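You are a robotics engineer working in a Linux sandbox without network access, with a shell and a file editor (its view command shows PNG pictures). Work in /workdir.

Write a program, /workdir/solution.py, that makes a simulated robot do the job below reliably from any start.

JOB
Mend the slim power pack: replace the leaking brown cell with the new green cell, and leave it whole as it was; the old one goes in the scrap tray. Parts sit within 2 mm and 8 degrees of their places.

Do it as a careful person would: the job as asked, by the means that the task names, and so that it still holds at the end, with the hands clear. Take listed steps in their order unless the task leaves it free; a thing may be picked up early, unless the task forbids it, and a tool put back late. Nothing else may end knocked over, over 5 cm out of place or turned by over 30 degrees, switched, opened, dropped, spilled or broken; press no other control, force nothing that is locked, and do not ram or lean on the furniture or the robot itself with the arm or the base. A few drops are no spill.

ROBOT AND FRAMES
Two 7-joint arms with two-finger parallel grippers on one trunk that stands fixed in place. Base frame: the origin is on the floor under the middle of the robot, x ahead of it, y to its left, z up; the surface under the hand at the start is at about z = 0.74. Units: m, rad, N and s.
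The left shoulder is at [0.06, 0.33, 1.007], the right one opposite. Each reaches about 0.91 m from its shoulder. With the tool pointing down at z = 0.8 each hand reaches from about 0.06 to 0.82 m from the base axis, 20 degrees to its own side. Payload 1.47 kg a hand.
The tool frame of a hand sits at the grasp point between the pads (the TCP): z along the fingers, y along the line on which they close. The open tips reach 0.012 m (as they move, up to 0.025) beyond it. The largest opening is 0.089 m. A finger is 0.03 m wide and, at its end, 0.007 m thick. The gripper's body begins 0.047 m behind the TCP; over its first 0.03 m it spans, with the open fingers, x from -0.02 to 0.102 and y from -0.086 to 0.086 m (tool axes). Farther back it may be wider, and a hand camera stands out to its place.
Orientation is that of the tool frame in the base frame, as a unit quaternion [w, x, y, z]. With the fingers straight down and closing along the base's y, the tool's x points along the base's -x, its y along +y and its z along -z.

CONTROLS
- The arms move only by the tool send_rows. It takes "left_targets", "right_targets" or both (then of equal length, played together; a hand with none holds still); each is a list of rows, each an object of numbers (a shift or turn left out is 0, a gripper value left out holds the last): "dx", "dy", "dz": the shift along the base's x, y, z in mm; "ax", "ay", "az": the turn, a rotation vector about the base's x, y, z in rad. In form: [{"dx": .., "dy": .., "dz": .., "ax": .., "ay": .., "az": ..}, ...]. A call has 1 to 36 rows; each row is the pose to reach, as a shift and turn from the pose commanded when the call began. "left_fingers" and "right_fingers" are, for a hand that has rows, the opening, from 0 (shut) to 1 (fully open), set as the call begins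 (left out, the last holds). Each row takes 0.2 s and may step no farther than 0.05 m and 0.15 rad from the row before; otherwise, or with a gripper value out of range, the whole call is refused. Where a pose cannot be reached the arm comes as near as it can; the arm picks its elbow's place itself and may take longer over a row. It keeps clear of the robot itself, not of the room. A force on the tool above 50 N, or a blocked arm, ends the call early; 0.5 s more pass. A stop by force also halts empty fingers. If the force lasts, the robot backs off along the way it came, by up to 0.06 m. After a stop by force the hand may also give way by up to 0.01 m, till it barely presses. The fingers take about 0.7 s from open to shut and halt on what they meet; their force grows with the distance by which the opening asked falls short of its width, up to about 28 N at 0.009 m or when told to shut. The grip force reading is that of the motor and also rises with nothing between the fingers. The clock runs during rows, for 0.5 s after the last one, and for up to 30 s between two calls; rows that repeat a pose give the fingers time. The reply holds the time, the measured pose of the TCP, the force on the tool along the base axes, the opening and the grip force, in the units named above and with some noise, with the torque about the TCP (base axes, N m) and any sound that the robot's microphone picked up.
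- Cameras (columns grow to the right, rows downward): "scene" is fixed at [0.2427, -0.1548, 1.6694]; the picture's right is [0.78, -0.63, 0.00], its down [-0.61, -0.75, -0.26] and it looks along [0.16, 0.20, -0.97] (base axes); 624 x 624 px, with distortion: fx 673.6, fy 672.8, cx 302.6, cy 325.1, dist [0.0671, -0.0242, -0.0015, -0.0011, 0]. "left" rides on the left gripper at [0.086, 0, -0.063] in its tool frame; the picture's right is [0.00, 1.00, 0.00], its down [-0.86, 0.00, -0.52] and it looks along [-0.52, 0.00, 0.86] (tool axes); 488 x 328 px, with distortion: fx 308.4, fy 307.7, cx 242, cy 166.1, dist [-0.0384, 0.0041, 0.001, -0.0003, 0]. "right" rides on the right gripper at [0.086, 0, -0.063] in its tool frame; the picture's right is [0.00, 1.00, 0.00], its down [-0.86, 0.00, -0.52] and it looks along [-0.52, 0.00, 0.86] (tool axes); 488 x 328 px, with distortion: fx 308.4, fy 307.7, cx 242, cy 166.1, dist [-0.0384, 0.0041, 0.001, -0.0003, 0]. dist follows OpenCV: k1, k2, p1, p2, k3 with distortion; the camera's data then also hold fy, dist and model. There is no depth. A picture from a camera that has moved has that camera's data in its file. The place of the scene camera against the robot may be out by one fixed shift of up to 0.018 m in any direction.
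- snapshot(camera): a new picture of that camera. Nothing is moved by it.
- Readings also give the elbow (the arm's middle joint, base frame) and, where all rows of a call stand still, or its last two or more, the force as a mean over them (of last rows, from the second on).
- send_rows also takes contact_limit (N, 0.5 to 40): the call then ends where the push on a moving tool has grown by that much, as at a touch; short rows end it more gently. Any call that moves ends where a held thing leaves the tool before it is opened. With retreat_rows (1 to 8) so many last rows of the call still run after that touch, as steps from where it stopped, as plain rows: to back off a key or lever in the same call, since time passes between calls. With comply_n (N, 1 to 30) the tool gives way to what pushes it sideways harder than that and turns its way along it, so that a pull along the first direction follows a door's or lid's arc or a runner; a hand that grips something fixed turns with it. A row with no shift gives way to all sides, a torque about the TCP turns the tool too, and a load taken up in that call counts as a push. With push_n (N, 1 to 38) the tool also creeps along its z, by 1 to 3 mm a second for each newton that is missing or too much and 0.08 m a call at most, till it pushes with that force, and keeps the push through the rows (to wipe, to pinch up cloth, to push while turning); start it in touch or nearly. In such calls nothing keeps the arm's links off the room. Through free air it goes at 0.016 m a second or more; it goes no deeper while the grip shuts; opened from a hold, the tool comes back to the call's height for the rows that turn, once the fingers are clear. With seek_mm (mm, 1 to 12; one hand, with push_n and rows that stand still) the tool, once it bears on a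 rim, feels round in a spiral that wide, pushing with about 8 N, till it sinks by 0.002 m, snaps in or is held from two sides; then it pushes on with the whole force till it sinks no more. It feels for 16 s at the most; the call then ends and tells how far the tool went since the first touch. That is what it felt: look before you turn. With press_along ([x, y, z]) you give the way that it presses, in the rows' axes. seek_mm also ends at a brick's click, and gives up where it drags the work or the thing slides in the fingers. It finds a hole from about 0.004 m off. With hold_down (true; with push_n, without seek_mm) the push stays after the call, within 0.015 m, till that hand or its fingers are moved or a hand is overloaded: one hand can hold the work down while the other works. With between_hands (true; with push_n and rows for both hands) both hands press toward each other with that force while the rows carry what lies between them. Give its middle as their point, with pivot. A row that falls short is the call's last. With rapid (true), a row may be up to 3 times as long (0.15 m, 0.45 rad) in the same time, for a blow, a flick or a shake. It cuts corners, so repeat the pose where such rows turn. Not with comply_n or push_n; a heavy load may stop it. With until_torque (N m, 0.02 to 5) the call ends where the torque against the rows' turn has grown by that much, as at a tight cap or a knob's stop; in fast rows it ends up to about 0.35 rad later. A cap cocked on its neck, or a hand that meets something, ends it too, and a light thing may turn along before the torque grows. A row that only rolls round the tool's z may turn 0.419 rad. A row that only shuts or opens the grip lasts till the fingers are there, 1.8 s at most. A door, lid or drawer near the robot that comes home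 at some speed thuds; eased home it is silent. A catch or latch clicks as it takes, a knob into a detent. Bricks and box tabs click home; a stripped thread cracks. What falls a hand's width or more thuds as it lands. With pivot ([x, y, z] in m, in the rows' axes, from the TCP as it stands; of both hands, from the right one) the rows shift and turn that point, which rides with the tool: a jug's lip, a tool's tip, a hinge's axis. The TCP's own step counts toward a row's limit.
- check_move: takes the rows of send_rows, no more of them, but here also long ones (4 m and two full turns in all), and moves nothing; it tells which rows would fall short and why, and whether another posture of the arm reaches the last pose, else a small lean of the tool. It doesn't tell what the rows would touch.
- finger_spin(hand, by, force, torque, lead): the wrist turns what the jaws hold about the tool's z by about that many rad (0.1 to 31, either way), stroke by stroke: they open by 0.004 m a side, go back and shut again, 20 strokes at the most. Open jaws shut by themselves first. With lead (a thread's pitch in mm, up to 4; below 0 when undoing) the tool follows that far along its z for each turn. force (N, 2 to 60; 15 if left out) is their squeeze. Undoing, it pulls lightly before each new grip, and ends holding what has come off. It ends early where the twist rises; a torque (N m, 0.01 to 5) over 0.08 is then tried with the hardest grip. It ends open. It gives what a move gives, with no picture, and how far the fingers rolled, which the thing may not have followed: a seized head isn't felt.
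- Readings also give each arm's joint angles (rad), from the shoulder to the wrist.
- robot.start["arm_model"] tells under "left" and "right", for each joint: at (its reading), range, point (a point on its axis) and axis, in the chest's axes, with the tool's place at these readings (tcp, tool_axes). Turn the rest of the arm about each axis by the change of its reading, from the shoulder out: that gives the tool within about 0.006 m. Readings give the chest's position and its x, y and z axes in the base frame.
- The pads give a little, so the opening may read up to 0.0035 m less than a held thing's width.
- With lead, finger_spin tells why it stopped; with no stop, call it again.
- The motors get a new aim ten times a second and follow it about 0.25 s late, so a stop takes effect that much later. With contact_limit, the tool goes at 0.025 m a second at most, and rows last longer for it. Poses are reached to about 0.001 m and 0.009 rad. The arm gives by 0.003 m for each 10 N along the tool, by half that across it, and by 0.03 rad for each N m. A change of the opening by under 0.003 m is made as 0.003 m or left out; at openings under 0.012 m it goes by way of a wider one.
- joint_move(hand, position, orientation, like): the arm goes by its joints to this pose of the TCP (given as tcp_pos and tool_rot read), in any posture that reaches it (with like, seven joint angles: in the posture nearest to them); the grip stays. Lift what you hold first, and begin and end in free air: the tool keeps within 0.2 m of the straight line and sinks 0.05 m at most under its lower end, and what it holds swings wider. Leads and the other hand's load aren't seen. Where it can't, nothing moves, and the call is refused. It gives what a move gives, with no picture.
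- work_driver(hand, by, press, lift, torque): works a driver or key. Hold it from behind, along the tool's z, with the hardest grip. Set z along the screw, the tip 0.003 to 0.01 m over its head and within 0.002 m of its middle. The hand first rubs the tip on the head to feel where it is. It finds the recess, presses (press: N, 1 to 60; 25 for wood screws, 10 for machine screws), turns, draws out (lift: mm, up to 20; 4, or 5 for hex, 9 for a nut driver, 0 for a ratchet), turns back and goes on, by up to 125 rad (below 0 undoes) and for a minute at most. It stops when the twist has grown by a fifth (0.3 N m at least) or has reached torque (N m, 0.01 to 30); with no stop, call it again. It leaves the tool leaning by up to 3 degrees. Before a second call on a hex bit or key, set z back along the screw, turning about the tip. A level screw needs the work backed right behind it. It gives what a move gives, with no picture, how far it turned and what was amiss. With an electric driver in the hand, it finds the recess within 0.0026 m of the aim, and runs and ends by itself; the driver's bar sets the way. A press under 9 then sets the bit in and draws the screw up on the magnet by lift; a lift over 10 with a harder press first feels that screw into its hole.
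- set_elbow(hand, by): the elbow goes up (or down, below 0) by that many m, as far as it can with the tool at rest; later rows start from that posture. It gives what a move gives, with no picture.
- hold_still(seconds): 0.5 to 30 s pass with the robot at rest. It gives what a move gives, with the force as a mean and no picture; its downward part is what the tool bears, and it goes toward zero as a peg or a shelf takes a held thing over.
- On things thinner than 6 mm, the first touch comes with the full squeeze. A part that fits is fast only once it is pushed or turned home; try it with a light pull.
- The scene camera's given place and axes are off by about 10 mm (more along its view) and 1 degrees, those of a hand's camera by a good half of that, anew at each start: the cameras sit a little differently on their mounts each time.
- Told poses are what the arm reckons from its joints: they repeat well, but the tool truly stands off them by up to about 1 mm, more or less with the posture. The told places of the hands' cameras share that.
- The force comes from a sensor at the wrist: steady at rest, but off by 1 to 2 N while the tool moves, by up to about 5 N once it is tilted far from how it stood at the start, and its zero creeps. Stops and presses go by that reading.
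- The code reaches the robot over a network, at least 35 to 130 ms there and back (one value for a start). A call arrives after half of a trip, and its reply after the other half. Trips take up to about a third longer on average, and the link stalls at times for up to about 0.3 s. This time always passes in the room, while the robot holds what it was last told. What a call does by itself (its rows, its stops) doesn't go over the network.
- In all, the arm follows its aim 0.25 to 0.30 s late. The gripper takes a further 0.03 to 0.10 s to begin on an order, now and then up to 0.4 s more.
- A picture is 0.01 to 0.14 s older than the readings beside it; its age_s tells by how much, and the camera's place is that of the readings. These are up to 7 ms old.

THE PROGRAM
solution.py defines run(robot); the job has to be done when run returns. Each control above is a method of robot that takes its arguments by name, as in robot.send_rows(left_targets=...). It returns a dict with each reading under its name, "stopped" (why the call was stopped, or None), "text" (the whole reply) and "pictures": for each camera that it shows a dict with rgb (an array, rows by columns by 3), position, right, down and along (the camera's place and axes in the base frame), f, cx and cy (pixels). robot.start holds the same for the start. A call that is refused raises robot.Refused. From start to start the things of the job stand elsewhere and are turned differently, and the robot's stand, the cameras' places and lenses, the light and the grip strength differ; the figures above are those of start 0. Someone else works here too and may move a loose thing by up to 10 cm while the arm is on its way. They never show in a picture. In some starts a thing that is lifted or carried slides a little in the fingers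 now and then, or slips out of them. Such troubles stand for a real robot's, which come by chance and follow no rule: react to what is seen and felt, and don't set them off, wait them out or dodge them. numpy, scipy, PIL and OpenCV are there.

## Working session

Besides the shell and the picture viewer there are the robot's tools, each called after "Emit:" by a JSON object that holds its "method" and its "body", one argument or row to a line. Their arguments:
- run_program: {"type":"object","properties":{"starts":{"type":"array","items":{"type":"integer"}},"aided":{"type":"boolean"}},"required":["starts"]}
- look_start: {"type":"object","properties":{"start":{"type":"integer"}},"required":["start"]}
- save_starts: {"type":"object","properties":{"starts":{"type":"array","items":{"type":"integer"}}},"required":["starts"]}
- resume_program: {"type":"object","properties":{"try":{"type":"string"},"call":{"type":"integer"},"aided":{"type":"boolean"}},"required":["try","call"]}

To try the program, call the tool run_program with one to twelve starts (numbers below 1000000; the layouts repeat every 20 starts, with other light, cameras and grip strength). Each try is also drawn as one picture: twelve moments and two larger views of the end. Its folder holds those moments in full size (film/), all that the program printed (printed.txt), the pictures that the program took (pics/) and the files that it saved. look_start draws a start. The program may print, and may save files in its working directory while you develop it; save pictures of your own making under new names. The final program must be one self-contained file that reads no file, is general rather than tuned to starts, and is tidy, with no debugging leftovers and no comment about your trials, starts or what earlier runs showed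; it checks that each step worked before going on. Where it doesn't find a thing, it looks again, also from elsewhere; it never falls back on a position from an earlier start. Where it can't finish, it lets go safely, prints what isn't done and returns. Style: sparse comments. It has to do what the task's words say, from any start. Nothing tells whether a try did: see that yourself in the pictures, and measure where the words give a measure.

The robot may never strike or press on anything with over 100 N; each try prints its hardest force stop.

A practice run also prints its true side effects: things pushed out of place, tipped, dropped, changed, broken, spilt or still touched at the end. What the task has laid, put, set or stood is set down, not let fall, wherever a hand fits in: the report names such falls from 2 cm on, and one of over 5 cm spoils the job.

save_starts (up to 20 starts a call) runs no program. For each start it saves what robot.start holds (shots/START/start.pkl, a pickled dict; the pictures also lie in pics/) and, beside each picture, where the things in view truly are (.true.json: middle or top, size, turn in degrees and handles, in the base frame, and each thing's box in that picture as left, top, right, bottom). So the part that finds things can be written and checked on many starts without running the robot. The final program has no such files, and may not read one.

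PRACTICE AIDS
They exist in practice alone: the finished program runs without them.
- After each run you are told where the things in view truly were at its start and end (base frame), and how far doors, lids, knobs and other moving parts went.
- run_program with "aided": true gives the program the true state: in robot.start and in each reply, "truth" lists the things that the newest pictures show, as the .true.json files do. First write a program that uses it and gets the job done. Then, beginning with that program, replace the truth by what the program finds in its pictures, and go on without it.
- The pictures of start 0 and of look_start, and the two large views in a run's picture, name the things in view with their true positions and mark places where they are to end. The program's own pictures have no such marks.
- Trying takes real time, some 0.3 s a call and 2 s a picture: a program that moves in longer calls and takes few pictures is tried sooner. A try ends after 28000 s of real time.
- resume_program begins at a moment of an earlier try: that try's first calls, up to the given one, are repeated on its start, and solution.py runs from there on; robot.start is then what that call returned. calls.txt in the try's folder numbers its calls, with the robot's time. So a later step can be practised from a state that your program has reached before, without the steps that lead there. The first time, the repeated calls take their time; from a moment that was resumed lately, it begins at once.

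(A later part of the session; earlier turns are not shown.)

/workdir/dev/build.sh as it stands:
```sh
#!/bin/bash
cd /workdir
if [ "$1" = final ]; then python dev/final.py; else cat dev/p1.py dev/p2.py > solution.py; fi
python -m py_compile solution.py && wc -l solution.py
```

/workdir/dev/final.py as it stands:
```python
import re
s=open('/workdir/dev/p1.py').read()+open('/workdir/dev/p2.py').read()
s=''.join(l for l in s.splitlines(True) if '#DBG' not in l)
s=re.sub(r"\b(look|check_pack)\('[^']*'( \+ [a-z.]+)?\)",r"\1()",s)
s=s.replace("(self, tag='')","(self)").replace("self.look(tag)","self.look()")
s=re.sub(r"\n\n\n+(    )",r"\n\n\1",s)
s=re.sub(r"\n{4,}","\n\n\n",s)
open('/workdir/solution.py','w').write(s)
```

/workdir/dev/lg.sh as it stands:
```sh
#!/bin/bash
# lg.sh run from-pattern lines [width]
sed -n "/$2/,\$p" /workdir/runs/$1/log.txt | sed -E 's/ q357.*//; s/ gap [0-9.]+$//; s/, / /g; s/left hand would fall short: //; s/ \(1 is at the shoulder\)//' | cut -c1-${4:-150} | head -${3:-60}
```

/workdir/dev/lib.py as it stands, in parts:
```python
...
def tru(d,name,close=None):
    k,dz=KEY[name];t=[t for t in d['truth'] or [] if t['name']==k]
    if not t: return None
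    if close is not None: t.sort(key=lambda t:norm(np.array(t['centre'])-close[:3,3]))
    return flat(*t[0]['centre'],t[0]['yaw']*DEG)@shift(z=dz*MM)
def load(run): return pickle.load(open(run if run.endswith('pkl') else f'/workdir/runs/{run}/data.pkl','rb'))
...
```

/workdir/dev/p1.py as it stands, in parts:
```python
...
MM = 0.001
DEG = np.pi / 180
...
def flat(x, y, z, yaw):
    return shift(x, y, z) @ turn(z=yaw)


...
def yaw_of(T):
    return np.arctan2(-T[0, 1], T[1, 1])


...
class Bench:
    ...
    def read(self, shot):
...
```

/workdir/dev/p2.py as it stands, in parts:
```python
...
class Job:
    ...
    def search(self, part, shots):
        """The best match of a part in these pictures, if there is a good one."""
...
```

Emit:
{"method": "run_program", "body": {
  "starts": [100,101,102,103,104,105,106,107,108,109,110,112],
  "aided": true
}}

```text
start 100: the program ran to its end; ended at 329 s after 239 calls; force stops 0; side effects: none; picture: runs/043_start100/film.png
truly, at the start (base frame, m): slim power pack middle [0.481, -0.161, 0.753], turned -98.0 degrees; green cell middle [0.392, 0.181, 0.748], turned 97.0 degrees; cell cover middle [0.483, -0.144, 0.757], turned -98.0 degrees; w scrap top [0.368, -0.013, 0.744], turned 3.0 degrees; cell rest middle [0.475, 0.15, 0.75], turned -90.0 degrees; scrap tray middle [0.368, -0.013, 0.755], turned 3.0 degrees; leaflet middle [0.725, 0.043, 0.873], turned -82.0 degrees; black charging insert middle [0.425, 0.405, 0.756], turned -107.0 degrees; nut board middle [0.535, 0.445, 0.747], turned -90.0 degrees; red mains insert middle [0.425, 0.49, 0.756], turned -102.0 degrees
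truly, at the end (base frame, m): slim power pack middle [0.484, -0.166, 0.753], turned -99.0 degrees; cell cover middle [0.487, -0.149, 0.757], turned -99.0 degrees; leaking brown cell middle [0.369, -0.016, 0.752], turned -177.0 degrees; w scrap top [0.368, -0.013, 0.744], turned 3.0 degrees; scrap tray middle [0.368, -0.013, 0.755], turned 3.0 degrees; leaflet middle [0.725, 0.043, 0.873], turned -82.0 degrees; cell rest middle [0.475, 0.15, 0.75], turned -90.0 degrees
The pack is mended and the old cell is in the scrap tray.

start 101: the program ran to its end; ended at 313 s after 237 calls; force stops 0; side effects: none; picture: runs/043_start101/film.png
truly, at the start (base frame, m): slim power pack middle [0.523, -0.052, 0.753], turned -70.0 degrees; green cell middle [0.454, 0.053, 0.748], turned 158.0 degrees; cell cover middle [0.517, -0.036, 0.757], turned -70.0 degrees; w scrap top [0.475, -0.24, 0.744], turned -90.0 degrees; scrap tray middle [0.475, -0.24, 0.755], turned -90.0 degrees; cell rest middle [0.475, 0.2, 0.75], turned -90.0 degrees; refill board middle [0.455, -0.58, 0.757], turned -90.0 degrees; leaflet middle [0.733, -0.064, 0.873], turned -102.0 degrees; black charging insert middle [0.425, 0.455, 0.756], turned -107.0 degrees; brass thumb nut middle [0.535, 0.468, 0.755], turned 90.0 degrees
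truly, at the end (base frame, m): slim power pack middle [0.529, -0.057, 0.753], turned -70.0 degrees; cell cover middle [0.523, -0.041, 0.757], turned -70.0 degrees; leaking brown cell middle [0.472, -0.24, 0.752], turned -91.0 degrees; w scrap top [0.475, -0.24, 0.744], turned -90.0 degrees; leaflet middle [0.733, -0.064, 0.873], turned -102.0 degrees; scrap tray middle [0.475, -0.24, 0.755], turned -90.0 degrees; cell rest middle [0.475, 0.2, 0.75], turned -90.0 degrees
The pack is mended and the old cell is in the scrap tray.

start 102: the program ran to its end; ended at 352 s after 286 calls; force stops 0; side effects: none; picture: runs/043_start102/film.png
truly, at the start (base frame, m): slim power pack middle [0.552, -0.049, 0.753], turned -56.0 degrees; green cell middle [0.556, -0.163, 0.748], turned 97.0 degrees; cell cover middle [0.542, -0.034, 0.757], turned -56.0 degrees; w scrap top [0.575, -0.29, 0.744], turned -90.0 degrees; scrap tray middle [0.575, -0.29, 0.755], turned -90.0 degrees; cell rest middle [0.575, 0.15, 0.75], turned -90.0 degrees; leaflet middle [0.788, -0.079, 0.873], turned -99.0 degrees; refill board middle [0.555, -0.63, 0.757], turned -90.0 degrees
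truly, at the end (base frame, m): slim power pack middle [0.557, -0.052, 0.753], turned -56.0 degrees; cell cover middle [0.548, -0.038, 0.757], turned -56.0 degrees; leaking brown cell middle [0.572, -0.29, 0.752], turned -90.0 degrees; w scrap top [0.575, -0.29, 0.744], turned -90.0 degrees; cell rest middle [0.575, 0.15, 0.75], turned -90.0 degrees; leaflet middle [0.788, -0.079, 0.873], turned -99.0 degrees; scrap tray middle [0.575, -0.29, 0.755], turned -90.0 degrees
The pack is mended and the old cell is in the scrap tray.

start 103: the program ran to its end; ended at 309 s after 240 calls; force stops 0; side effects: none; picture: runs/043_start103/film.png
truly, at the start (base frame, m): slim power pack middle [0.568, 0.02, 0.753], turned -96.0 degrees; green cell middle [0.485, 0.066, 0.748], turned -95.0 degrees; cell cover middle [0.569, 0.038, 0.757], turned -96.0 degrees; w scrap top [0.419, -0.104, 0.744], turned -38.0 degrees; cell rest middle [0.475, 0.2, 0.75], turned -90.0 degrees; scrap tray middle [0.419, -0.104, 0.755], turned -38.0 degrees; black charging insert middle [0.425, 0.455, 0.756], turned -107.0 degrees; brass thumb nut middle [0.535, 0.468, 0.755], turned 90.0 degrees; nut board middle [0.535, 0.495, 0.747], turned -90.0 degrees; leaflet middle [0.757, 0.015, 0.873], turned -84.0 degrees; brass thumb nut middle [0.535, 0.522, 0.755], turned 90.0 degrees; red mains insert middle [0.425, 0.54, 0.756], turned -102.0 degrees
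truly, at the end (base frame, m): slim power pack middle [0.571, 0.018, 0.753], turned -96.0 degrees; cell cover middle [0.573, 0.035, 0.757], turned -96.0 degrees; leaking brown cell middle [0.418, -0.106, 0.752], turned -39.0 degrees; w scrap top [0.419, -0.104, 0.744], turned -38.0 degrees; leaflet middle [0.757, 0.015, 0.873], turned -84.0 degrees; cell rest middle [0.475, 0.2, 0.75], turned -90.0 degrees; scrap tray middle [0.419, -0.104, 0.755], turned -38.0 degrees
The pack is mended and the old cell is in the scrap tray.

start 104: the program ran to its end; ended at 328 s after 236 calls; force stops 0; side effects: none; picture: runs/043_start104/film.png
truly, at the start (base frame, m): slim power pack middle [0.538, 0.036, 0.753], turned -112.0 degrees; green cell middle [0.441, 0.011, 0.748], turned 174.0 degrees; cell cover middle [0.545, 0.052, 0.757], turned -112.0 degrees; w scrap top [0.525, -0.19, 0.744], turned -90.0 degrees; cell rest middle [0.525, 0.25, 0.75], turned -90.0 degrees; scrap tray middle [0.525, -0.19, 0.755], turned -90.0 degrees; black charging insert middle [0.475, 0.505, 0.756], turned -107.0 degrees; leaflet middle [0.753, 0.149, 0.873], turned -84.0 degrees; ink refill middle [0.505, -0.5, 0.797], turned -90.0 degrees; brass thumb nut middle [0.585, 0.518, 0.755], turned 90.0 degrees
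truly, at the end (base frame, m): slim power pack middle [0.544, 0.031, 0.753], turned -112.0 degrees; cell cover middle [0.55, 0.047, 0.757], turned -112.0 degrees; leaking brown cell middle [0.522, -0.189, 0.752], turned -91.0 degrees; w scrap top [0.525, -0.19, 0.744], turned -90.0 degrees; leaflet middle [0.753, 0.149, 0.873], turned -84.0 degrees; cell rest middle [0.525, 0.25, 0.75], turned -90.0 degrees; scrap tray middle [0.525, -0.19, 0.755], turned -90.0 degrees; refill board middle [0.505, -0.53, 0.757], turned -90.0 degrees
The pack is mended and the old cell is in the scrap tray.

start 105: the program ran to its end; ended at 316 s after 237 calls; force stops 0; side effects: none; picture: runs/043_start105/film.png
truly, at the start (base frame, m): slim power pack middle [0.594, -0.083, 0.753], turned -62.0 degrees; green cell middle [0.478, 0.274, 0.748], turned 180.0 degrees; cell cover middle [0.586, -0.068, 0.757], turned -62.0 degrees; w scrap top [0.461, 0.065, 0.744], turned -25.0 degrees; cell rest middle [0.525, 0.2, 0.75], turned -90.0 degrees; scrap tray middle [0.461, 0.065, 0.755], turned -25.0 degrees; ink refill middle [0.505, -0.55, 0.797], turned -90.0 degrees; black charging insert middle [0.475, 0.455, 0.756], turned -107.0 degrees; refill board middle [0.505, -0.58, 0.757], turned -90.0 degrees; leaflet middle [0.804, -0.048, 0.873], turned -84.0 degrees; refill spring middle [0.505, -0.61, 0.754], turned -90.0 degrees
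truly, at the end (base frame, m): slim power pack middle [0.601, -0.087, 0.753], turned -63.0 degrees; cell cover middle [0.593, -0.072, 0.757], turned -63.0 degrees; leaking brown cell middle [0.462, 0.067, 0.752], turned -25.0 degrees; w scrap top [0.461, 0.065, 0.744], turned -25.0 degrees; leaflet middle [0.804, -0.048, 0.873], turned -84.0 degrees; scrap tray middle [0.461, 0.065, 0.755], turned -25.0 degrees; cell rest middle [0.525, 0.2, 0.75], turned -90.0 degrees; ink refill middle [0.505, -0.55, 0.797], turned -90.0 degrees; refill board middle [0.505, -0.58, 0.757], turned -90.0 degrees; refill spring middle [0.505, -0.61, 0.754], turned -90.0 degrees; ballpoint barrel middle [0.525, -0.75, 0.793], turned -90.0 degrees
The pack is mended and the old cell is in the scrap tray.

start 106: the program ran to its end; ended at 318 s after 236 calls; force stops 0; side effects: none; picture: runs/043_start106/film.png
truly, at the start (base frame, m): slim power pack middle [0.382, -0.013, 0.753], turned -128.0 degrees; green cell middle [0.357, 0.236, 0.748], turned 161.0 degrees; cell cover middle [0.393, 0.0, 0.757], turned -128.0 degrees; w scrap top [0.425, -0.19, 0.744], turned -90.0 degrees; scrap tray middle [0.425, -0.19, 0.755], turned -90.0 degrees; cell rest middle [0.425, 0.25, 0.75], turned -90.0 degrees; leaflet middle [0.683, 0.015, 0.873], turned -103.0 degrees; black charging insert middle [0.375, 0.505, 0.756], turned -107.0 degrees; brass thumb nut middle [0.485, 0.518, 0.755], turned 90.0 degrees
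truly, at the end (base frame, m): slim power pack middle [0.382, -0.017, 0.753], turned -127.0 degrees; cell cover middle [0.392, -0.004, 0.757], turned -127.0 degrees; leaking brown cell middle [0.422, -0.19, 0.752], turned -90.0 degrees; w scrap top [0.425, -0.19, 0.744], turned -90.0 degrees; scrap tray middle [0.425, -0.19, 0.755], turned -90.0 degrees; leaflet middle [0.683, 0.015, 0.873], turned -103.0 degrees; cell rest middle [0.425, 0.25, 0.75], turned -90.0 degrees
The pack is mended and the old cell is in the scrap tray.

start 107: the program ran to its end; ended at 316 s after 241 calls; force stops 0; side effects: none; picture: runs/043_start107/film.png
truly, at the start (base frame, m): slim power pack middle [0.51, 0.17, 0.753], turned -97.0 degrees; green cell middle [0.482, 0.308, 0.748], turned -102.0 degrees; cell cover middle [0.513, 0.187, 0.757], turned -97.0 degrees; w scrap top [0.361, 0.011, 0.744], turned -63.0 degrees; leaflet middle [0.689, -0.009, 0.873], turned -86.0 degrees; scrap tray middle [0.361, 0.011, 0.755], turned -63.0 degrees; cell rest middle [0.425, 0.3, 0.75], turned -90.0 degrees; black charging insert middle [0.375, 0.555, 0.756], turned -107.0 degrees
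truly, at the end (base frame, m): slim power pack middle [0.514, 0.167, 0.753], turned -98.0 degrees; cell cover middle [0.517, 0.184, 0.757], turned -98.0 degrees; leaking brown cell middle [0.358, 0.009, 0.752], turned -63.0 degrees; w scrap top [0.361, 0.011, 0.744], turned -63.0 degrees; cell rest middle [0.425, 0.3, 0.75], turned -90.0 degrees; leaflet middle [0.689, -0.009, 0.873], turned -86.0 degrees; scrap tray middle [0.361, 0.011, 0.755], turned -63.0 degrees; ink refill middle [0.405, -0.45, 0.797], turned -90.0 degrees; refill board middle [0.405, -0.48, 0.757], turned -90.0 degrees; brass thumb nut middle [0.485, 0.568, 0.755], turned 90.0 degrees; black charging insert middle [0.375, 0.555, 0.756], turned -107.0 degrees; nut board middle [0.485, 0.595, 0.747], turned -90.0 degrees
The pack is mended and the old cell is in the scrap tray.

start 108: the program ran to its end; ended at 335 s after 264 calls; force stops 0; side effects: none; picture: runs/043_start108/film.png
truly, at the start (base frame, m): slim power pack middle [0.328, 0.067, 0.753], turned -69.0 degrees; green cell middle [0.392, 0.204, 0.754], turned -88.0 degrees; cell cover middle [0.322, 0.083, 0.757], turned -69.0 degrees; w scrap top [0.425, -0.19, 0.744], turned -90.0 degrees; leaflet middle [0.627, 0.137, 0.873], turned -78.0 degrees; cell rest middle [0.379, 0.266, 0.75], turned -71.0 degrees; scrap tray middle [0.425, -0.19, 0.755], turned -90.0 degrees; brass thumb nut middle [0.485, 0.518, 0.755], turned 90.0 degrees; nut board middle [0.485, 0.545, 0.747], turned -90.0 degrees; ink refill middle [0.405, -0.5, 0.797], turned -90.0 degrees
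truly, at the end (base frame, m): slim power pack middle [0.328, 0.067, 0.753], turned -69.0 degrees; cell cover middle [0.322, 0.083, 0.757], turned -69.0 degrees; leaking brown cell middle [0.427, -0.19, 0.752], turned -91.0 degrees; w scrap top [0.425, -0.19, 0.744], turned -90.0 degrees; scrap tray middle [0.425, -0.19, 0.755], turned -90.0 degrees; cell rest middle [0.379, 0.267, 0.75], turned -71.0 degrees; ink refill middle [0.405, -0.5, 0.797], turned -90.0 degrees; leaflet middle [0.627, 0.137, 0.873], turned -78.0 degrees; refill spring middle [0.405, -0.56, 0.754], turned -90.0 degrees; refill board middle [0.405, -0.53, 0.757], turned -90.0 degrees
The pack is mended and the old cell is in the scrap tray.

start 109: the program ran to its end; ended at 300 s after 234 calls; force stops 0; side effects: none; picture: runs/043_start109/film.png
truly, at the start (base frame, m): slim power pack middle [0.443, -0.051, 0.753], turned -65.0 degrees; green cell middle [0.621, 0.073, 0.748], turned -53.0 degrees; cell cover middle [0.435, -0.036, 0.757], turned -65.0 degrees; w scrap top [0.525, -0.19, 0.744], turned -90.0 degrees; scrap tray middle [0.525, -0.19, 0.755], turned -90.0 degrees; cell rest middle [0.525, 0.25, 0.75], turned -90.0 degrees; ink refill middle [0.505, -0.5, 0.797], turned -90.0 degrees
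truly, at the end (base frame, m): slim power pack middle [0.446, -0.055, 0.753], turned -65.0 degrees; cell cover middle [0.439, -0.039, 0.757], turned -65.0 degrees; leaking brown cell middle [0.522, -0.19, 0.752], turned -89.0 degrees; w scrap top [0.525, -0.19, 0.744], turned -90.0 degrees; scrap tray middle [0.525, -0.19, 0.755], turned -90.0 degrees; cell rest middle [0.525, 0.25, 0.75], turned -90.0 degrees; ink refill middle [0.505, -0.5, 0.797], turned -90.0 degrees; leaflet middle [0.808, -0.05, 0.873], turned -85.0 degrees; refill board middle [0.505, -0.53, 0.757], turned -90.0 degrees
The pack is mended and the old cell is in the scrap tray.

start 110: the program ran to its end; ended at 326 s after 240 calls; force stops 0; side effects: none; picture: runs/043_start110/film.png
truly, at the start (base frame, m): slim power pack middle [0.534, -0.025, 0.753], turned -137.0 degrees; green cell middle [0.399, 0.036, 0.748], turned -50.0 degrees; cell cover middle [0.546, -0.013, 0.757], turned -137.0 degrees; w scrap top [0.376, 0.135, 0.744], turned -92.0 degrees; scrap tray middle [0.376, 0.135, 0.755], turned -92.0 degrees; cell rest middle [0.475, 0.3, 0.75], turned -90.0 degrees; ink refill middle [0.455, -0.45, 0.797], turned -90.0 degrees; leaflet middle [0.736, 0.069, 0.873], turned -89.0 degrees; refill board middle [0.455, -0.48, 0.757], turned -90.0 degrees; refill spring middle [0.455, -0.51, 0.754], turned -90.0 degrees
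truly, at the end (base frame, m): slim power pack middle [0.536, -0.028, 0.753], turned -137.0 degrees; cell cover middle [0.549, -0.016, 0.757], turned -137.0 degrees; leaking brown cell middle [0.374, 0.135, 0.752], turned -93.0 degrees; w scrap top [0.376, 0.135, 0.744], turned -92.0 degrees; leaflet middle [0.736, 0.069, 0.873], turned -89.0 degrees; scrap tray middle [0.376, 0.135, 0.755], turned -92.0 degrees; ink refill middle [0.455, -0.45, 0.797], turned -90.0 degrees; refill board middle [0.455, -0.48, 0.757], turned -90.0 degrees; cell rest middle [0.475, 0.3, 0.75], turned -90.0 degrees
The pack is mended and the old cell is in the scrap tray.

start 112: the program ran to its end; ended at 349 s after 262 calls; force stops 0; side effects: none; picture: runs/043_start112/film.png
truly, at the start (base frame, m): slim power pack middle [0.349, 0.157, 0.753], turned -34.0 degrees; green cell middle [0.44, 0.025, 0.748], turned -109.0 degrees; cell cover middle [0.335, 0.166, 0.757], turned -34.0 degrees; w scrap top [0.452, -0.086, 0.744], turned 151.0 degrees; leaflet middle [0.727, -0.028, 0.873], turned -100.0 degrees; scrap tray middle [0.452, -0.086, 0.755], turned 151.0 degrees; cell rest middle [0.475, 0.15, 0.75], turned -90.0 degrees; black charging insert middle [0.425, 0.405, 0.756], turned -107.0 degrees; red mains insert middle [0.425, 0.49, 0.756], turned -102.0 degrees; brass thumb nut middle [0.535, 0.418, 0.755], turned 90.0 degrees; brass thumb nut middle [0.535, 0.472, 0.755], turned 90.0 degrees; nut board middle [0.535, 0.445, 0.747], turned -90.0 degrees
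truly, at the end (base frame, m): slim power pack middle [0.35, 0.156, 0.753], turned -34.0 degrees; cell cover middle [0.336, 0.166, 0.757], turned -34.0 degrees; leaking brown cell middle [0.453, -0.084, 0.752], turned -29.0 degrees; w scrap top [0.452, -0.086, 0.744], turned 151.0 degrees; cell rest middle [0.475, 0.15, 0.75], turned -90.0 degrees; scrap tray middle [0.452, -0.086, 0.755], turned 151.0 degrees; black charging insert middle [0.425, 0.405, 0.756], turned -107.0 degrees; brass thumb nut middle [0.535, 0.418, 0.755], turned 90.0 degrees; refill board middle [0.455, -0.63, 0.757], turned -90.0 degrees; leaflet middle [0.727, -0.028, 0.873], turned -100.0 degrees; nut board middle [0.535, 0.445, 0.747], turned -90.0 degrees; red mains insert middle [0.425, 0.49, 0.756], turned -102.0 degrees; brass thumb nut middle [0.535, 0.472, 0.755], turned 90.0 degrees
The pack is mended and the old cell is in the scrap tray.
```

```bash
cd /workdir; cat > dev/margins.py <<'E'
exec(open('/workdir/dev/lib.py').read())
import re,collections
S=collections.defaultdict(list)
for pat in sys.argv[1:]:
  for r in sorted(glob.glob(f'runs/{pat}*')):
    n=r.split('start')[1];step=''
    for l in open(r+'/log.txt'):
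        t=l.strip();w=t.split()
        if t.startswith('=='): step=next((k for k in('cover','clamp','new','old') if k in t),'')+('>' if 'back' in t else '')
        def add(k,v): S[k].append((float(v),n))
        if t.startswith('calib') and w[-1]!='0': add('calib miss<120',w[-3])
        elif t.startswith('touch'): add('touch '+step,w[1])
        elif t.startswith('set down'): add('setdown '+step,w[-1])
        elif t.startswith('short'): add('short '+step,w[1])
        elif t.startswith('holder gap'): add('holder gap',w[2])
        elif t.startswith('brown'): add('brown>300',w[1])
        elif t.startswith('pinpoint'): add('pinpoint>55 '+w[1],re.search(r'share (\S+)',t)[1])
        elif t.startswith('fit '): add('fit>45 '+w[1],re.search(r'share (\S+)',t)[1])
        elif t.startswith('tray'): add('tray>60',re.search(r'\] (\S+)',t)[1])
        elif t.startswith('green'): g=sorted(map(float,re.findall(r'-?[\d.]+',t)));add('green hi>15',g[1]);add('green ratio<.4',g[0]/g[1])
        elif t.startswith('pressed'): add('press snap '+step,'snap' in t)
        elif t.startswith('held') : add('held z '+w[1],re.search(r'\[(.*?)\]',t)[1].split()[2])
        elif t.startswith('leaflet'): add('leaflet>15',w[-1])
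        elif 'thud' in t or 'TROUBLE' in t: print(n,t[:60])
    D=load(r.split('/')[1])
    for name,key in(('clamp','cell clamp'),('cover','cell cover'),('cell','green cell')):
        for d in D[::-1]:
            T={t['name'] for t in d['truth'] or []}
            if key in T and 'slim power pack' in T and not d['held']:
                P=tru(d,'pack')
                for t in d['truth']:
                    if t['name']==key:
                        o=inv(P)@flat(*t['centre'],t['yaw']*DEG)
                        add('TRUE x '+name,o[0,3]/MM);add('TRUE |y| '+name,abs(o[1,3])/MM);add('TRUE z '+name,t['centre'][2]/MM-740);add('TRUE yaw '+name,abs(yaw_of(o))/DEG)
                break
for k in sorted(S): v=sorted(S[k]);print(f'{k:22s} n={len(v):3d} min {v[0][0]:.1f} ({v[0][1]}) med {v[len(v)//2][0]:.1f} max {v[-1][0]:.1f} ({v[-1][1]})')
E
python dev/margins.py 039 040 043
```

```text
57 TROUBLE the cover did not go home [(' pack', [0.408, -0.042,
TRUE x cell            n= 32 min -16.7 (48) med -16.0 max -15.4 (104)
TRUE x clamp           n= 32 min -17.1 (41) med -16.1 max -15.6 (57)
TRUE x cover           n= 32 min -17.8 (55) med -17.1 max -16.4 (106)
TRUE yaw cell          n= 32 min 0.0 (107) med 0.0 max 1.0 (41)
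TRUE yaw clamp         n= 32 min 0.0 (109) med 0.0 max 1.0 (105)
TRUE yaw cover         n= 32 min 0.0 (109) med 0.0 max 0.0 (41)
TRUE z cell            n= 32 min 12.0 (100) med 12.0 max 12.0 (59)
TRUE z clamp           n= 32 min 18.0 (100) med 18.0 max 18.0 (59)
TRUE z cover           n= 32 min 17.0 (100) med 17.0 max 17.0 (59)
TRUE |y| cell          n= 32 min 11.8 (46) med 12.4 max 13.5 (41)
TRUE |y| clamp         n= 32 min 0.0 (47) med 0.4 max 1.2 (54)
TRUE |y| cover         n= 32 min 0.0 (54) med 0.3 max 0.9 (51)
brown>300              n= 32 min 317.0 (58) med 477.0 max 730.0 (100)
calib miss<120         n= 32 min 23.8 (53) med 40.9 max 67.7 (43)
fit>45 clamp           n= 32 min 100.0 (100) med 100.0 max 100.0 (59)
fit>45 cover           n= 33 min 80.2 (106) med 96.3 max 100.0 (59)
fit>45 old             n= 32 min 70.8 (112) med 87.7 max 98.1 (49)
green hi>15            n= 32 min 47.5 (43) med 53.6 max 63.9 (57)
green ratio<.4         n= 32 min -0.1 (103) med -0.1 max -0.1 (108)
held z clamp           n=160 min -6.0 (50) med -0.9 max 0.9 (43)
held z cover           n=165 min -12.7 (108) med -0.6 max 0.7 (46)
held z new             n=102 min -0.5 (58) med -0.0 max 0.2 (105)
held z old             n= 64 min -0.2 (41) med 0.0 max 0.1 (46)
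holder gap             n= 33 min 53.8 (106) med 54.0 max 54.5 (42)
leaflet>15             n= 32 min 63.0 (105) med 80.8 max 88.6 (107)
pinpoint>55 clamp      n= 65 min 98.1 (106) med 100.0 max 100.0 (59)
pinpoint>55 cover      n= 99 min 85.3 (109) med 99.0 max 100.0 (59)
pinpoint>55 new        n= 99 min 89.5 (47) med 96.1 max 100.0 (59)
press snap cover>      n= 32 min 1.0 (100) med 1.0 max 1.0 (59)
press snap new         n= 32 min 1.0 (100) med 1.0 max 1.0 (59)
setdown clamp          n= 32 min -2.4 (56) med -1.0 max 0.4 (41)
setdown clamp>         n= 32 min -1.8 (54) med -0.3 max 1.0 (49)
setdown cover          n= 32 min -1.3 (112) med -0.7 max 0.9 (108)
setdown cover>         n= 34 min -0.4 (112) med 0.7 max 3.3 (108)
setdown new            n= 35 min -2.0 (102) med 5.3 max 6.4 (46)
setdown old            n= 32 min -0.7 (48) med -0.2 max 2.7 (51)
short clamp            n= 32 min -0.7 (106) med 0.0 max 0.9 (101)
short clamp>           n= 32 min -0.5 (104) med -0.1 max 0.7 (110)
short cover            n= 32 min -0.8 (106) med 0.1 max 0.8 (109)
short cover>           n= 34 min -0.5 (100) med 0.2 max 0.7 (57)
short new              n= 35 min -0.6 (109) med 0.1 max 0.6 (41)
short old              n= 32 min 3.6 (105) med 4.2 max 4.8 (108)
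touch cover>           n= 32 min -0.1 (112) med 0.8 max 1.8 (46)
touch new              n= 32 min 3.2 (55) med 4.1 max 5.2 (46)
tray>60                n= 64 min 100.0 (100) med 100.0 max 100.0 (59)
```

```bash
cd /workdir; dev/lg.sh 043_start108 '== put the cover back' 34 130; grep -h 'held cover\|held clamp' runs/039*/log.txt runs/04[03]*/log.txt | awk '{z=$5; if (z<-2.5) print}' | cut -c1-110 | head -30
```

```text
== put the cover back
#40 aside cover t 269.4
#41 above cover t 271.1
  pinpoint cover share 97.7 z 0.3 tilt [0.6 -0.6] err [0.6 0.5 -0.3 -0.2] tilt 0
  off seat 89.1 -6.9 1.0
short 0.3
grip cover 54.1 [-0.4 -0.3 0.2] 28.2
#42 lifted t 283.9
  held cover [-0.4 0.2 -12.6 -0.0 1.8 0.1] 81.9 err [0.8 -0.3 -0.7 -0.0] tilt 5
#43 line up cover t 286.2
  pack [-0.1 -0.1 -0.1] 6 err [0.5 -0.2 -0.1 -0.2] tilt 0
  held cover [-0.5 0.1 -12.7 -0.0 1.2 -0.1] 81.9 err [0.1 0.2 -0.6 -0.3] tilt 3
#44 line up cover t 287.9
  pack [-0.1 0.4 -0.1] 6 err [0.4 0.2 -0.1 -0.3] tilt 0
  held cover [-0.6 0.2 -12.7 -0.0 1.3 -0.1] 54.2 err [0.5 0.6 -0.6 -0.3] tilt 4
 stop left touch's [0.0 0.2 0.0]
set down cover 3.3
#45 aside cover t 301.4
#46 above cover t 303.1
  pack [0.9 0.0 0.0] 6 err [0.4 0.1 -0.1 -0.3] tilt 0
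  pinpoint cover share 91.8 z 8.9 tilt [1.0 -0.4] err [0.8 0.5 0.3 -0.1] tilt 0
  off seat 0.4 1.9 1.1
 stop left touch's [-0.1 0.2 0.6]
touch 1.5
   heard: snap
 stop left touch's [-0.9 1.2 3.3]
pressed [0.1 -0.4 -0.1 -0.0 0.0 0.2] ['heard: snap']
#47 aside cover t 316.2
#48 above cover t 317.8
  pack [0.4 0.8 -0.0] 6 err [-0.1 -0.2 -0.1 -0.3] tilt 0
  pinpoint cover share 93.2 z 8.0 tilt [1.1 -0.3] err [0.5 -0.1 0.4 -0.2] tilt 0
  off seat 0.6 1.0 1.2
#49 slide t 321.1
  pack [0.0 -0.1 0.0] 6 err [-0.1 -0.3 -0.1 -0.3] tilt 0
  held cover [-0.1 0.1 -5.8 0.0 -0.7 0.0] 66.7 err [0.1, -1.4, -0.4, -0.5] tilt 1
  held cover [-0.1 0.1 -5.8 0.0 -0.7 -0.0] 60.0 err [-0.1, -1.5, -0.6, -0.0] tilt 0
  held cover [-0.0 1.5 -7.8 0.0 0.3 0.1] 54.2 err [0.4, 1.2, -8.5, -0.2] tilt 0
  held clamp [0.2 0.1 -2.6 -0.0 1.9 0.1] 93.4 err [-0.8, 0.9, -2.1, 0.4] tilt 1
  held cover [0.1 -0.0 -3.3 0.0 -0.7 0.1] 76.7 err [-0.6, 0.1, 0.3, -0.4] tilt 1
  held cover [0.0 -0.0 -3.2 -0.0 -0.6 0.0] 54.8 err [-0.1, 0.8, -0.1, -0.5] tilt 1
  held cover [0.0 -0.0 -3.3 -0.0 -0.8 0.1] 54.8 err [0.2, 0.9, 0.6, -0.5] tilt 1
  held clamp [-0.1 0.1 -6.0 -0.1 1.2 0.2] 100.0 err [0.1, 0.1, -1.3, 0.1] tilt 1
  held clamp [0.3 0.7 -3.5 0.0 0.9 0.1] 86.8 err [0.3, 0.6, 0.1, -0.1] tilt 2
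  held clamp [0.0 0.5 -4.2 0.0 1.7 -0.1] 97.2 err [-0.3, -0.4, -0.3, -0.1] tilt 1
  held clamp [0.1 0.5 -4.0 0.0 1.5 -0.1] 91.5 err [-0.2, -0.2, -0.5, -0.1] tilt 0
  held cover [-0.3 -0.1 -6.3 -0.0 -0.9 0.1] 71.6 err [-0.4, -0.3, 0.2, -0.3] tilt 1
  held cover [-0.4 0.2 -12.6 -0.0 1.8 0.1] 81.9 err [0.8, -0.3, -0.7, -0.0] tilt 5
  held cover [-0.5 0.1 -12.7 -0.0 1.2 -0.1] 81.9 err [0.1, 0.2, -0.6, -0.3] tilt 3
  held cover [-0.6 0.2 -12.7 -0.0 1.3 -0.1] 54.2 err [0.5, 0.6, -0.6, -0.3] tilt 4
```

```bash
cd /workdir; grep -B7 -A14 'held cover \[-0.0 1.5 -7.8' runs/039*/log.txt runs/04[03]*/log.txt | sed -E 's/ q357.*//; s/, / /g; s/^runs.//; s/.log.txt//' | cut -c1-130; grep -h 'held cover\|held clamp' runs/03[3-9]*/log.txt runs/04*/log.txt | python -c "
import sys,re
n=0
for l in sys.stdin:
    m=re.search(r'err (\[.*?\])',l)
    if m:
        n+=1;e=eval(m[1])
        if abs(e[2])>2.5 or abs(e[0])>2.2 or abs(e[1])>2.2: print(l.strip()[:110])
print(n)"
```

```text
039_start45-#11 over cover t 61.0 gap 66.0
039_start45-  pack [0.1 -0.1 -0.0] 6 err [0.5 -0.4 0.6 0.0] tilt 0
039_start45-  fit cover [0.4 0.0 -0.6 0.0 -0.1 -0.1] share 100.0 True err [0.9 -0.3 -0.6 -0.0] tilt 0
039_start45-short 0.0
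039_start45-grip cover 54.0 [0.0 0.1 -0.1] 27.8
039_start45-   heard: pop
039_start45-#12 lifted t 73.0 gap 54.0
039_start45:  held cover [-0.0 1.5 -7.8 0.0 0.3 0.1] 54.2 err [0.4 1.2 -8.5 -0.2] tilt 0
039_start45-spot [-20.0 -90.0 20.0]
039_start45-#13 aside t 75.8 gap 54.0
039_start45-  held cover [-0.7 0.0 -0.9 0.0 -0.1 -0.0] 65.8 err [-0.3 0.4 -1.0 0.0] tilt 0
039_start45- stop left touch's [0.1 -0.2 0.4]
039_start45-set down cover -1.1
039_start45-== take the clamp out
039_start45-#14 over clamp t 88.8 gap 52.5
039_start45-  pack [-0.2 0.0 -0.1] 6 err [0.3 -0.4 0.6 -0.0] tilt 0
039_start45-  fit clamp [0.3 0.1 -0.3 -0.0 -0.0 -0.2] share 100.0 True err [0.2 0.2 -0.9 -0.2] tilt 0
039_start45-short -0.1
039_start45-grip clamp 40.0 [0.0 -0.4 2.4] 27.6
039_start45-#15 lifted t 101.1 gap 40.0
039_start45-  held clamp [0.3 -0.2 -0.6 -0.0 1.0 -0.3] 86.8 err [0.3 0.1 -0.8 -0.4] tilt 2
039_start45-spot [-110.0 50.0 11.3]
held clamp [-0.5 -0.0 -0.5 0.0 1.1 0.1] 100.0 err [-0.8, -0.6, -2.7, 0.5] tilt 0
held clamp [-1.8 1.1 -1.1 0.1 -0.2 0.1] 79.2 err [-0.9, 2.0, -2.9, 172.0] tilt 37
held clamp [-1.5 1.0 -1.6 0.1 -0.8 0.2] 89.6 err [-0.7, 0.1, -3.0, 179.6] tilt 4
held cover [1.2 0.1 -8.4 -0.0 0.9 0.5] 84.4 err [-1.6, 0.4, -15.7, 0.2] tilt 174
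held cover [0.9 -0.4 -5.4 0.0 -0.3 0.1] 79.2 err [-2.1, 0.4, -12.3, -0.9] tilt 172
held cover [0.2 0.0 -0.9 0.0 0.5 0.1] 77.6 err [-2.2, 0.3, -10.0, -0.8] tilt 180
held cover [0.8 -0.4 -0.4 -0.0 -0.3 -1.0] 40.8 err [0.9, 0.5, -14.9, -1.4] tilt 177
held cover [0.3 -0.5 -1.1 -0.0 -0.3 0.3] 48.6 err [1.3, 0.9, -16.0, 0.1] tilt 169
held cover [-0.4 -0.7 0.7 -0.0 -0.2 -0.1] 75.9 err [-1.7, -0.2, -8.8, -0.6] tilt 180
held cover [-0.4 -0.1 -4.1 0.0 -0.5 0.4] 76.6 err [-2.0, -0.7, -13.7, 0.2] tilt 180
held cover [-0.4 0.1 -4.0 0.0 -0.4 0.1] 79.7 err [-1.8, 0.6, -13.5, -0.1] tilt 180
held cover [-0.4 0.0 -4.1 0.0 -0.5 0.2] 76.1 err [-1.2, -0.0, -13.5, 0.4] tilt 179
held cover [-0.4 0.0 -4.1 0.0 -0.5 0.2] 81.2 err [-1.6, 0.8, -13.5, -0.2] tilt 179
held cover [-0.4 0.1 -4.1 0.0 -0.4 0.1] 78.1 err [-1.1, 0.5, -13.0, -0.3] tilt 179
held cover [-0.4 0.0 -4.1 0.0 -0.5 0.2] 79.7 err [-2.1, 0.4, -13.2, 0.3] tilt 179
held cover [-0.4 0.0 -4.0 0.0 -0.4 0.1] 78.1 err [-2.1, 0.4, -13.0, 0.3] tilt 179
held cover [-0.4 0.0 -4.1 0.0 -0.5 0.2] 78.5 err [-1.6, 0.6, -13.6, 0.3] tilt 179
held cover [-0.4 0.2 -4.0 0.0 -0.4 -0.1] 78.1 err [-1.5, -0.1, -13.2, 0.1] tilt 179
held cover [-0.1 0.2 -4.2 0.0 -0.3 -0.1] 67.5 err [-1.6, -0.0, -13.3, 0.1] tilt 179
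held cover [0.5 0.2 -6.5 0.0 0.1 1.0] 82.1 err [-0.5, -0.1, -16.0, 0.3] tilt 180
held cover [0.5 -0.8 -1.6 -0.0 -0.1 0.9] 78.9 err [-1.5, -1.2, -11.2, 1.2] tilt 177
held cover [0.5 -0.8 -1.6 -0.0 -0.1 0.9] 80.7 err [-1.0, -0.7, -11.2, 1.2] tilt 177
held cover [0.5 -0.8 -1.5 -0.0 -0.1 0.9] 78.9 err [-1.3, -1.4, -11.2, 1.1] tilt 176
held cover [0.6 0.2 -6.8 0.0 -0.0 0.9] 85.1 err [-1.6, 0.3, -16.3, 1.1] tilt 177
held clamp [-1.3 0.5 -0.6 0.0 -0.5 -0.4] 80.2 err [-0.5, 2.8, -1.4, 173.7] tilt 28
held cover [0.8 0.2 1.3 0.0 -0.3 0.2] 81.6 err [-0.4, 6.1, -3.0, -0.1] tilt 31
held cover [0.5 0.8 0.7 -0.0 -0.2 0.1] 76.9 err [-0.2, 5.5, -2.7, 0.0] tilt 30
held clamp [0.8 -0.2 -1.1 -0.1 0.4 -0.0] 86.8 err [-0.2, 1.6, -2.9, -0.8] tilt 34
held clamp [0.9 -0.3 -0.9 -0.1 0.7 -0.3] 93.4 err [-0.9, -0.4, -2.6, -0.4] tilt 3
held clamp [-1.1 0.6 -2.5 0.0 1.1 -0.1] 93.4 err [-1.2, -0.2, -3.2, -0.5] tilt 1
held cover [0.5 0.9 1.1 0.0 -0.6 0.2] 65.8 err [0.8, -4.7, -1.9, 0.0] tilt 32
held cover [0.8 0.5 1.0 0.0 -0.8 0.3] 63.2 err [-0.2, -4.1, -2.6, -0.4] tilt 31
held cover [-0.1 0.8 0.7 0.0 -0.1 0.2] 73.0 err [-0.6, -4.5, -2.3, -0.1] tilt 31
held clamp [-0.4 -0.1 -1.3 0.0 1.6 -0.1] 100.0 err [-0.7, -0.3, -2.8, 0.2] tilt 1
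held clamp [0.2 -0.2 -1.9 -0.0 0.6 -0.1] 87.7 err [-0.5, 0.2, -9.9, -0.3] tilt 180
held clamp [0.2 -0.2 -1.9 -0.0 0.6 -0.1] 80.2 err [-1.3, 0.4, -9.2, -0.0] tilt 176
held clamp [0.1 -0.0 -2.0 -0.0 0.7 -0.0] 70.8 err [-0.6, 0.5, -9.2, 0.0] tilt 180
held clamp [0.4 -0.1 -1.3 0.0 0.4 -0.1] 67.9 err [-0.2, -0.0, -8.6, 0.6] tilt 179
held clamp [1.1 -0.1 0.5 0.0 0.5 0.0] 62.3 err [0.2, 0.0, -6.6, -0.1] tilt 180
held clamp [0.9 -0.1 0.1 0.0 0.6 0.1] 63.2 err [-0.3, -0.1, -7.2, -0.2] tilt 176
held clamp [0.5 -0.3 -0.6 -0.0 0.5 -0.2] 77.4 err [-0.2, 0.0, -8.5, 0.4] tilt 180
held clamp [0.1 -0.1 -1.8 -0.0 0.6 -0.2] 74.5 err [-0.8, 0.8, -10.0, 0.5] tilt 178
held clamp [0.5 -0.2 -0.9 -0.0 0.8 -0.2] 75.5 err [-0.3, 0.4, -9.4, 0.5] tilt 178
held cover [-0.4 0.7 0.8 0.0 -0.4 0.4] 67.1 err [0.1, -4.5, -1.5, 0.1] tilt 25
held clamp [1.0 -0.5 0.7 -0.0 0.3 0.0] 74.5 err [2.7, -0.9, -0.0, -0.6] tilt 0
held clamp [0.1 -0.6 -2.0 0.0 1.3 -0.0] 91.5 err [0.1, -0.3, -2.6, -0.6] tilt 1
held cover [0.0 0.3 -0.4 0.0 -0.3 0.0] 65.0 err [2.7, -0.8, -1.6, -0.2] tilt 0
held cover [0.0 0.3 -0.4 0.0 -0.3 -0.0] 43.8 err [2.4, -1.0, -1.3, -0.7] tilt 0
held cover [-0.0 1.5 -7.8 0.0 0.3 0.1] 54.2 err [0.4, 1.2, -8.5, -0.2] tilt 0
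held clamp [0.2 0.3 -2.0 0.0 1.5 0.1] 95.3 err [-0.1, -0.4, -2.8, 0.2] tilt 2
held clamp [0.0 -0.6 -2.1 0.0 1.4 0.4] 93.4 err [-0.8, -0.1, -3.0, -0.1] tilt 2
held cover [0.1 0.5 1.2 0.0 -0.5 -0.3] 64.4 err [-0.3, -4.1, -1.9, 0.1] tilt 29
held cover [0.2 0.4 0.7 0.0 -1.0 0.6] 52.6 err [-0.6, -5.4, -2.5, 0.4] tilt 31
held cover [0.4 0.5 0.9 0.0 -0.9 0.5] 69.7 err [0.7, -4.8, -2.9, 0.3] tilt 32
held cover [0.0 0.4 1.1 0.0 -0.5 -0.2] 72.0 err [0.2, -4.6, -2.5, -0.1] tilt 31
held cover [-0.3 0.3 0.8 0.0 0.2 -0.1] 73.2 err [0.8, -5.0, -1.5, 0.5] tilt 25
held cover [0.1 1.0 0.5 0.0 -0.8 0.2] 51.3 err [-0.4, -4.8, -2.4, -0.5] tilt 31
held clamp [-0.4 0.4 -1.2 0.1 0.5 0.2] 82.1 err [-1.4, 0.2, -3.3, -0.1] tilt 9
held clamp [-0.2 0.4 -1.0 0.0 0.8 0.2] 87.7 err [-1.0, -0.7, -2.6, 0.3] tilt 3
held cover [-0.8 0.3 1.2 0.0 -0.6 0.4] 75.0 err [-0.6, -4.7, -1.9, 0.2] tilt 31
582
```

```bash
cd /workdir; dev/build.sh final; cp solution.py dev/final_v1.py; md5sum solution.py; grep -c 'DBG\|note(\|truth\|pickle' solution.py; ls runs | sed 's/.*start//' | sort -n | uniq | tr '\n' ' '
```

```text
1416 solution.py
259f00346bb302906866d50d4b0d2136  solution.py
0
0 1 2 3 4 5 6 7 8 9 10 11 12 13 14 15 16 17 18 19 20 21 22 23 24 25 26 27 29 30 31 32 33 34 35 40 41 42 43 44 45 46 47 48 49 50 51 52 53 54 55 56 57 58 59 61 63 66 68 72 79 100 101 102 103 104 105 106 107 108 109 110 112 
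```

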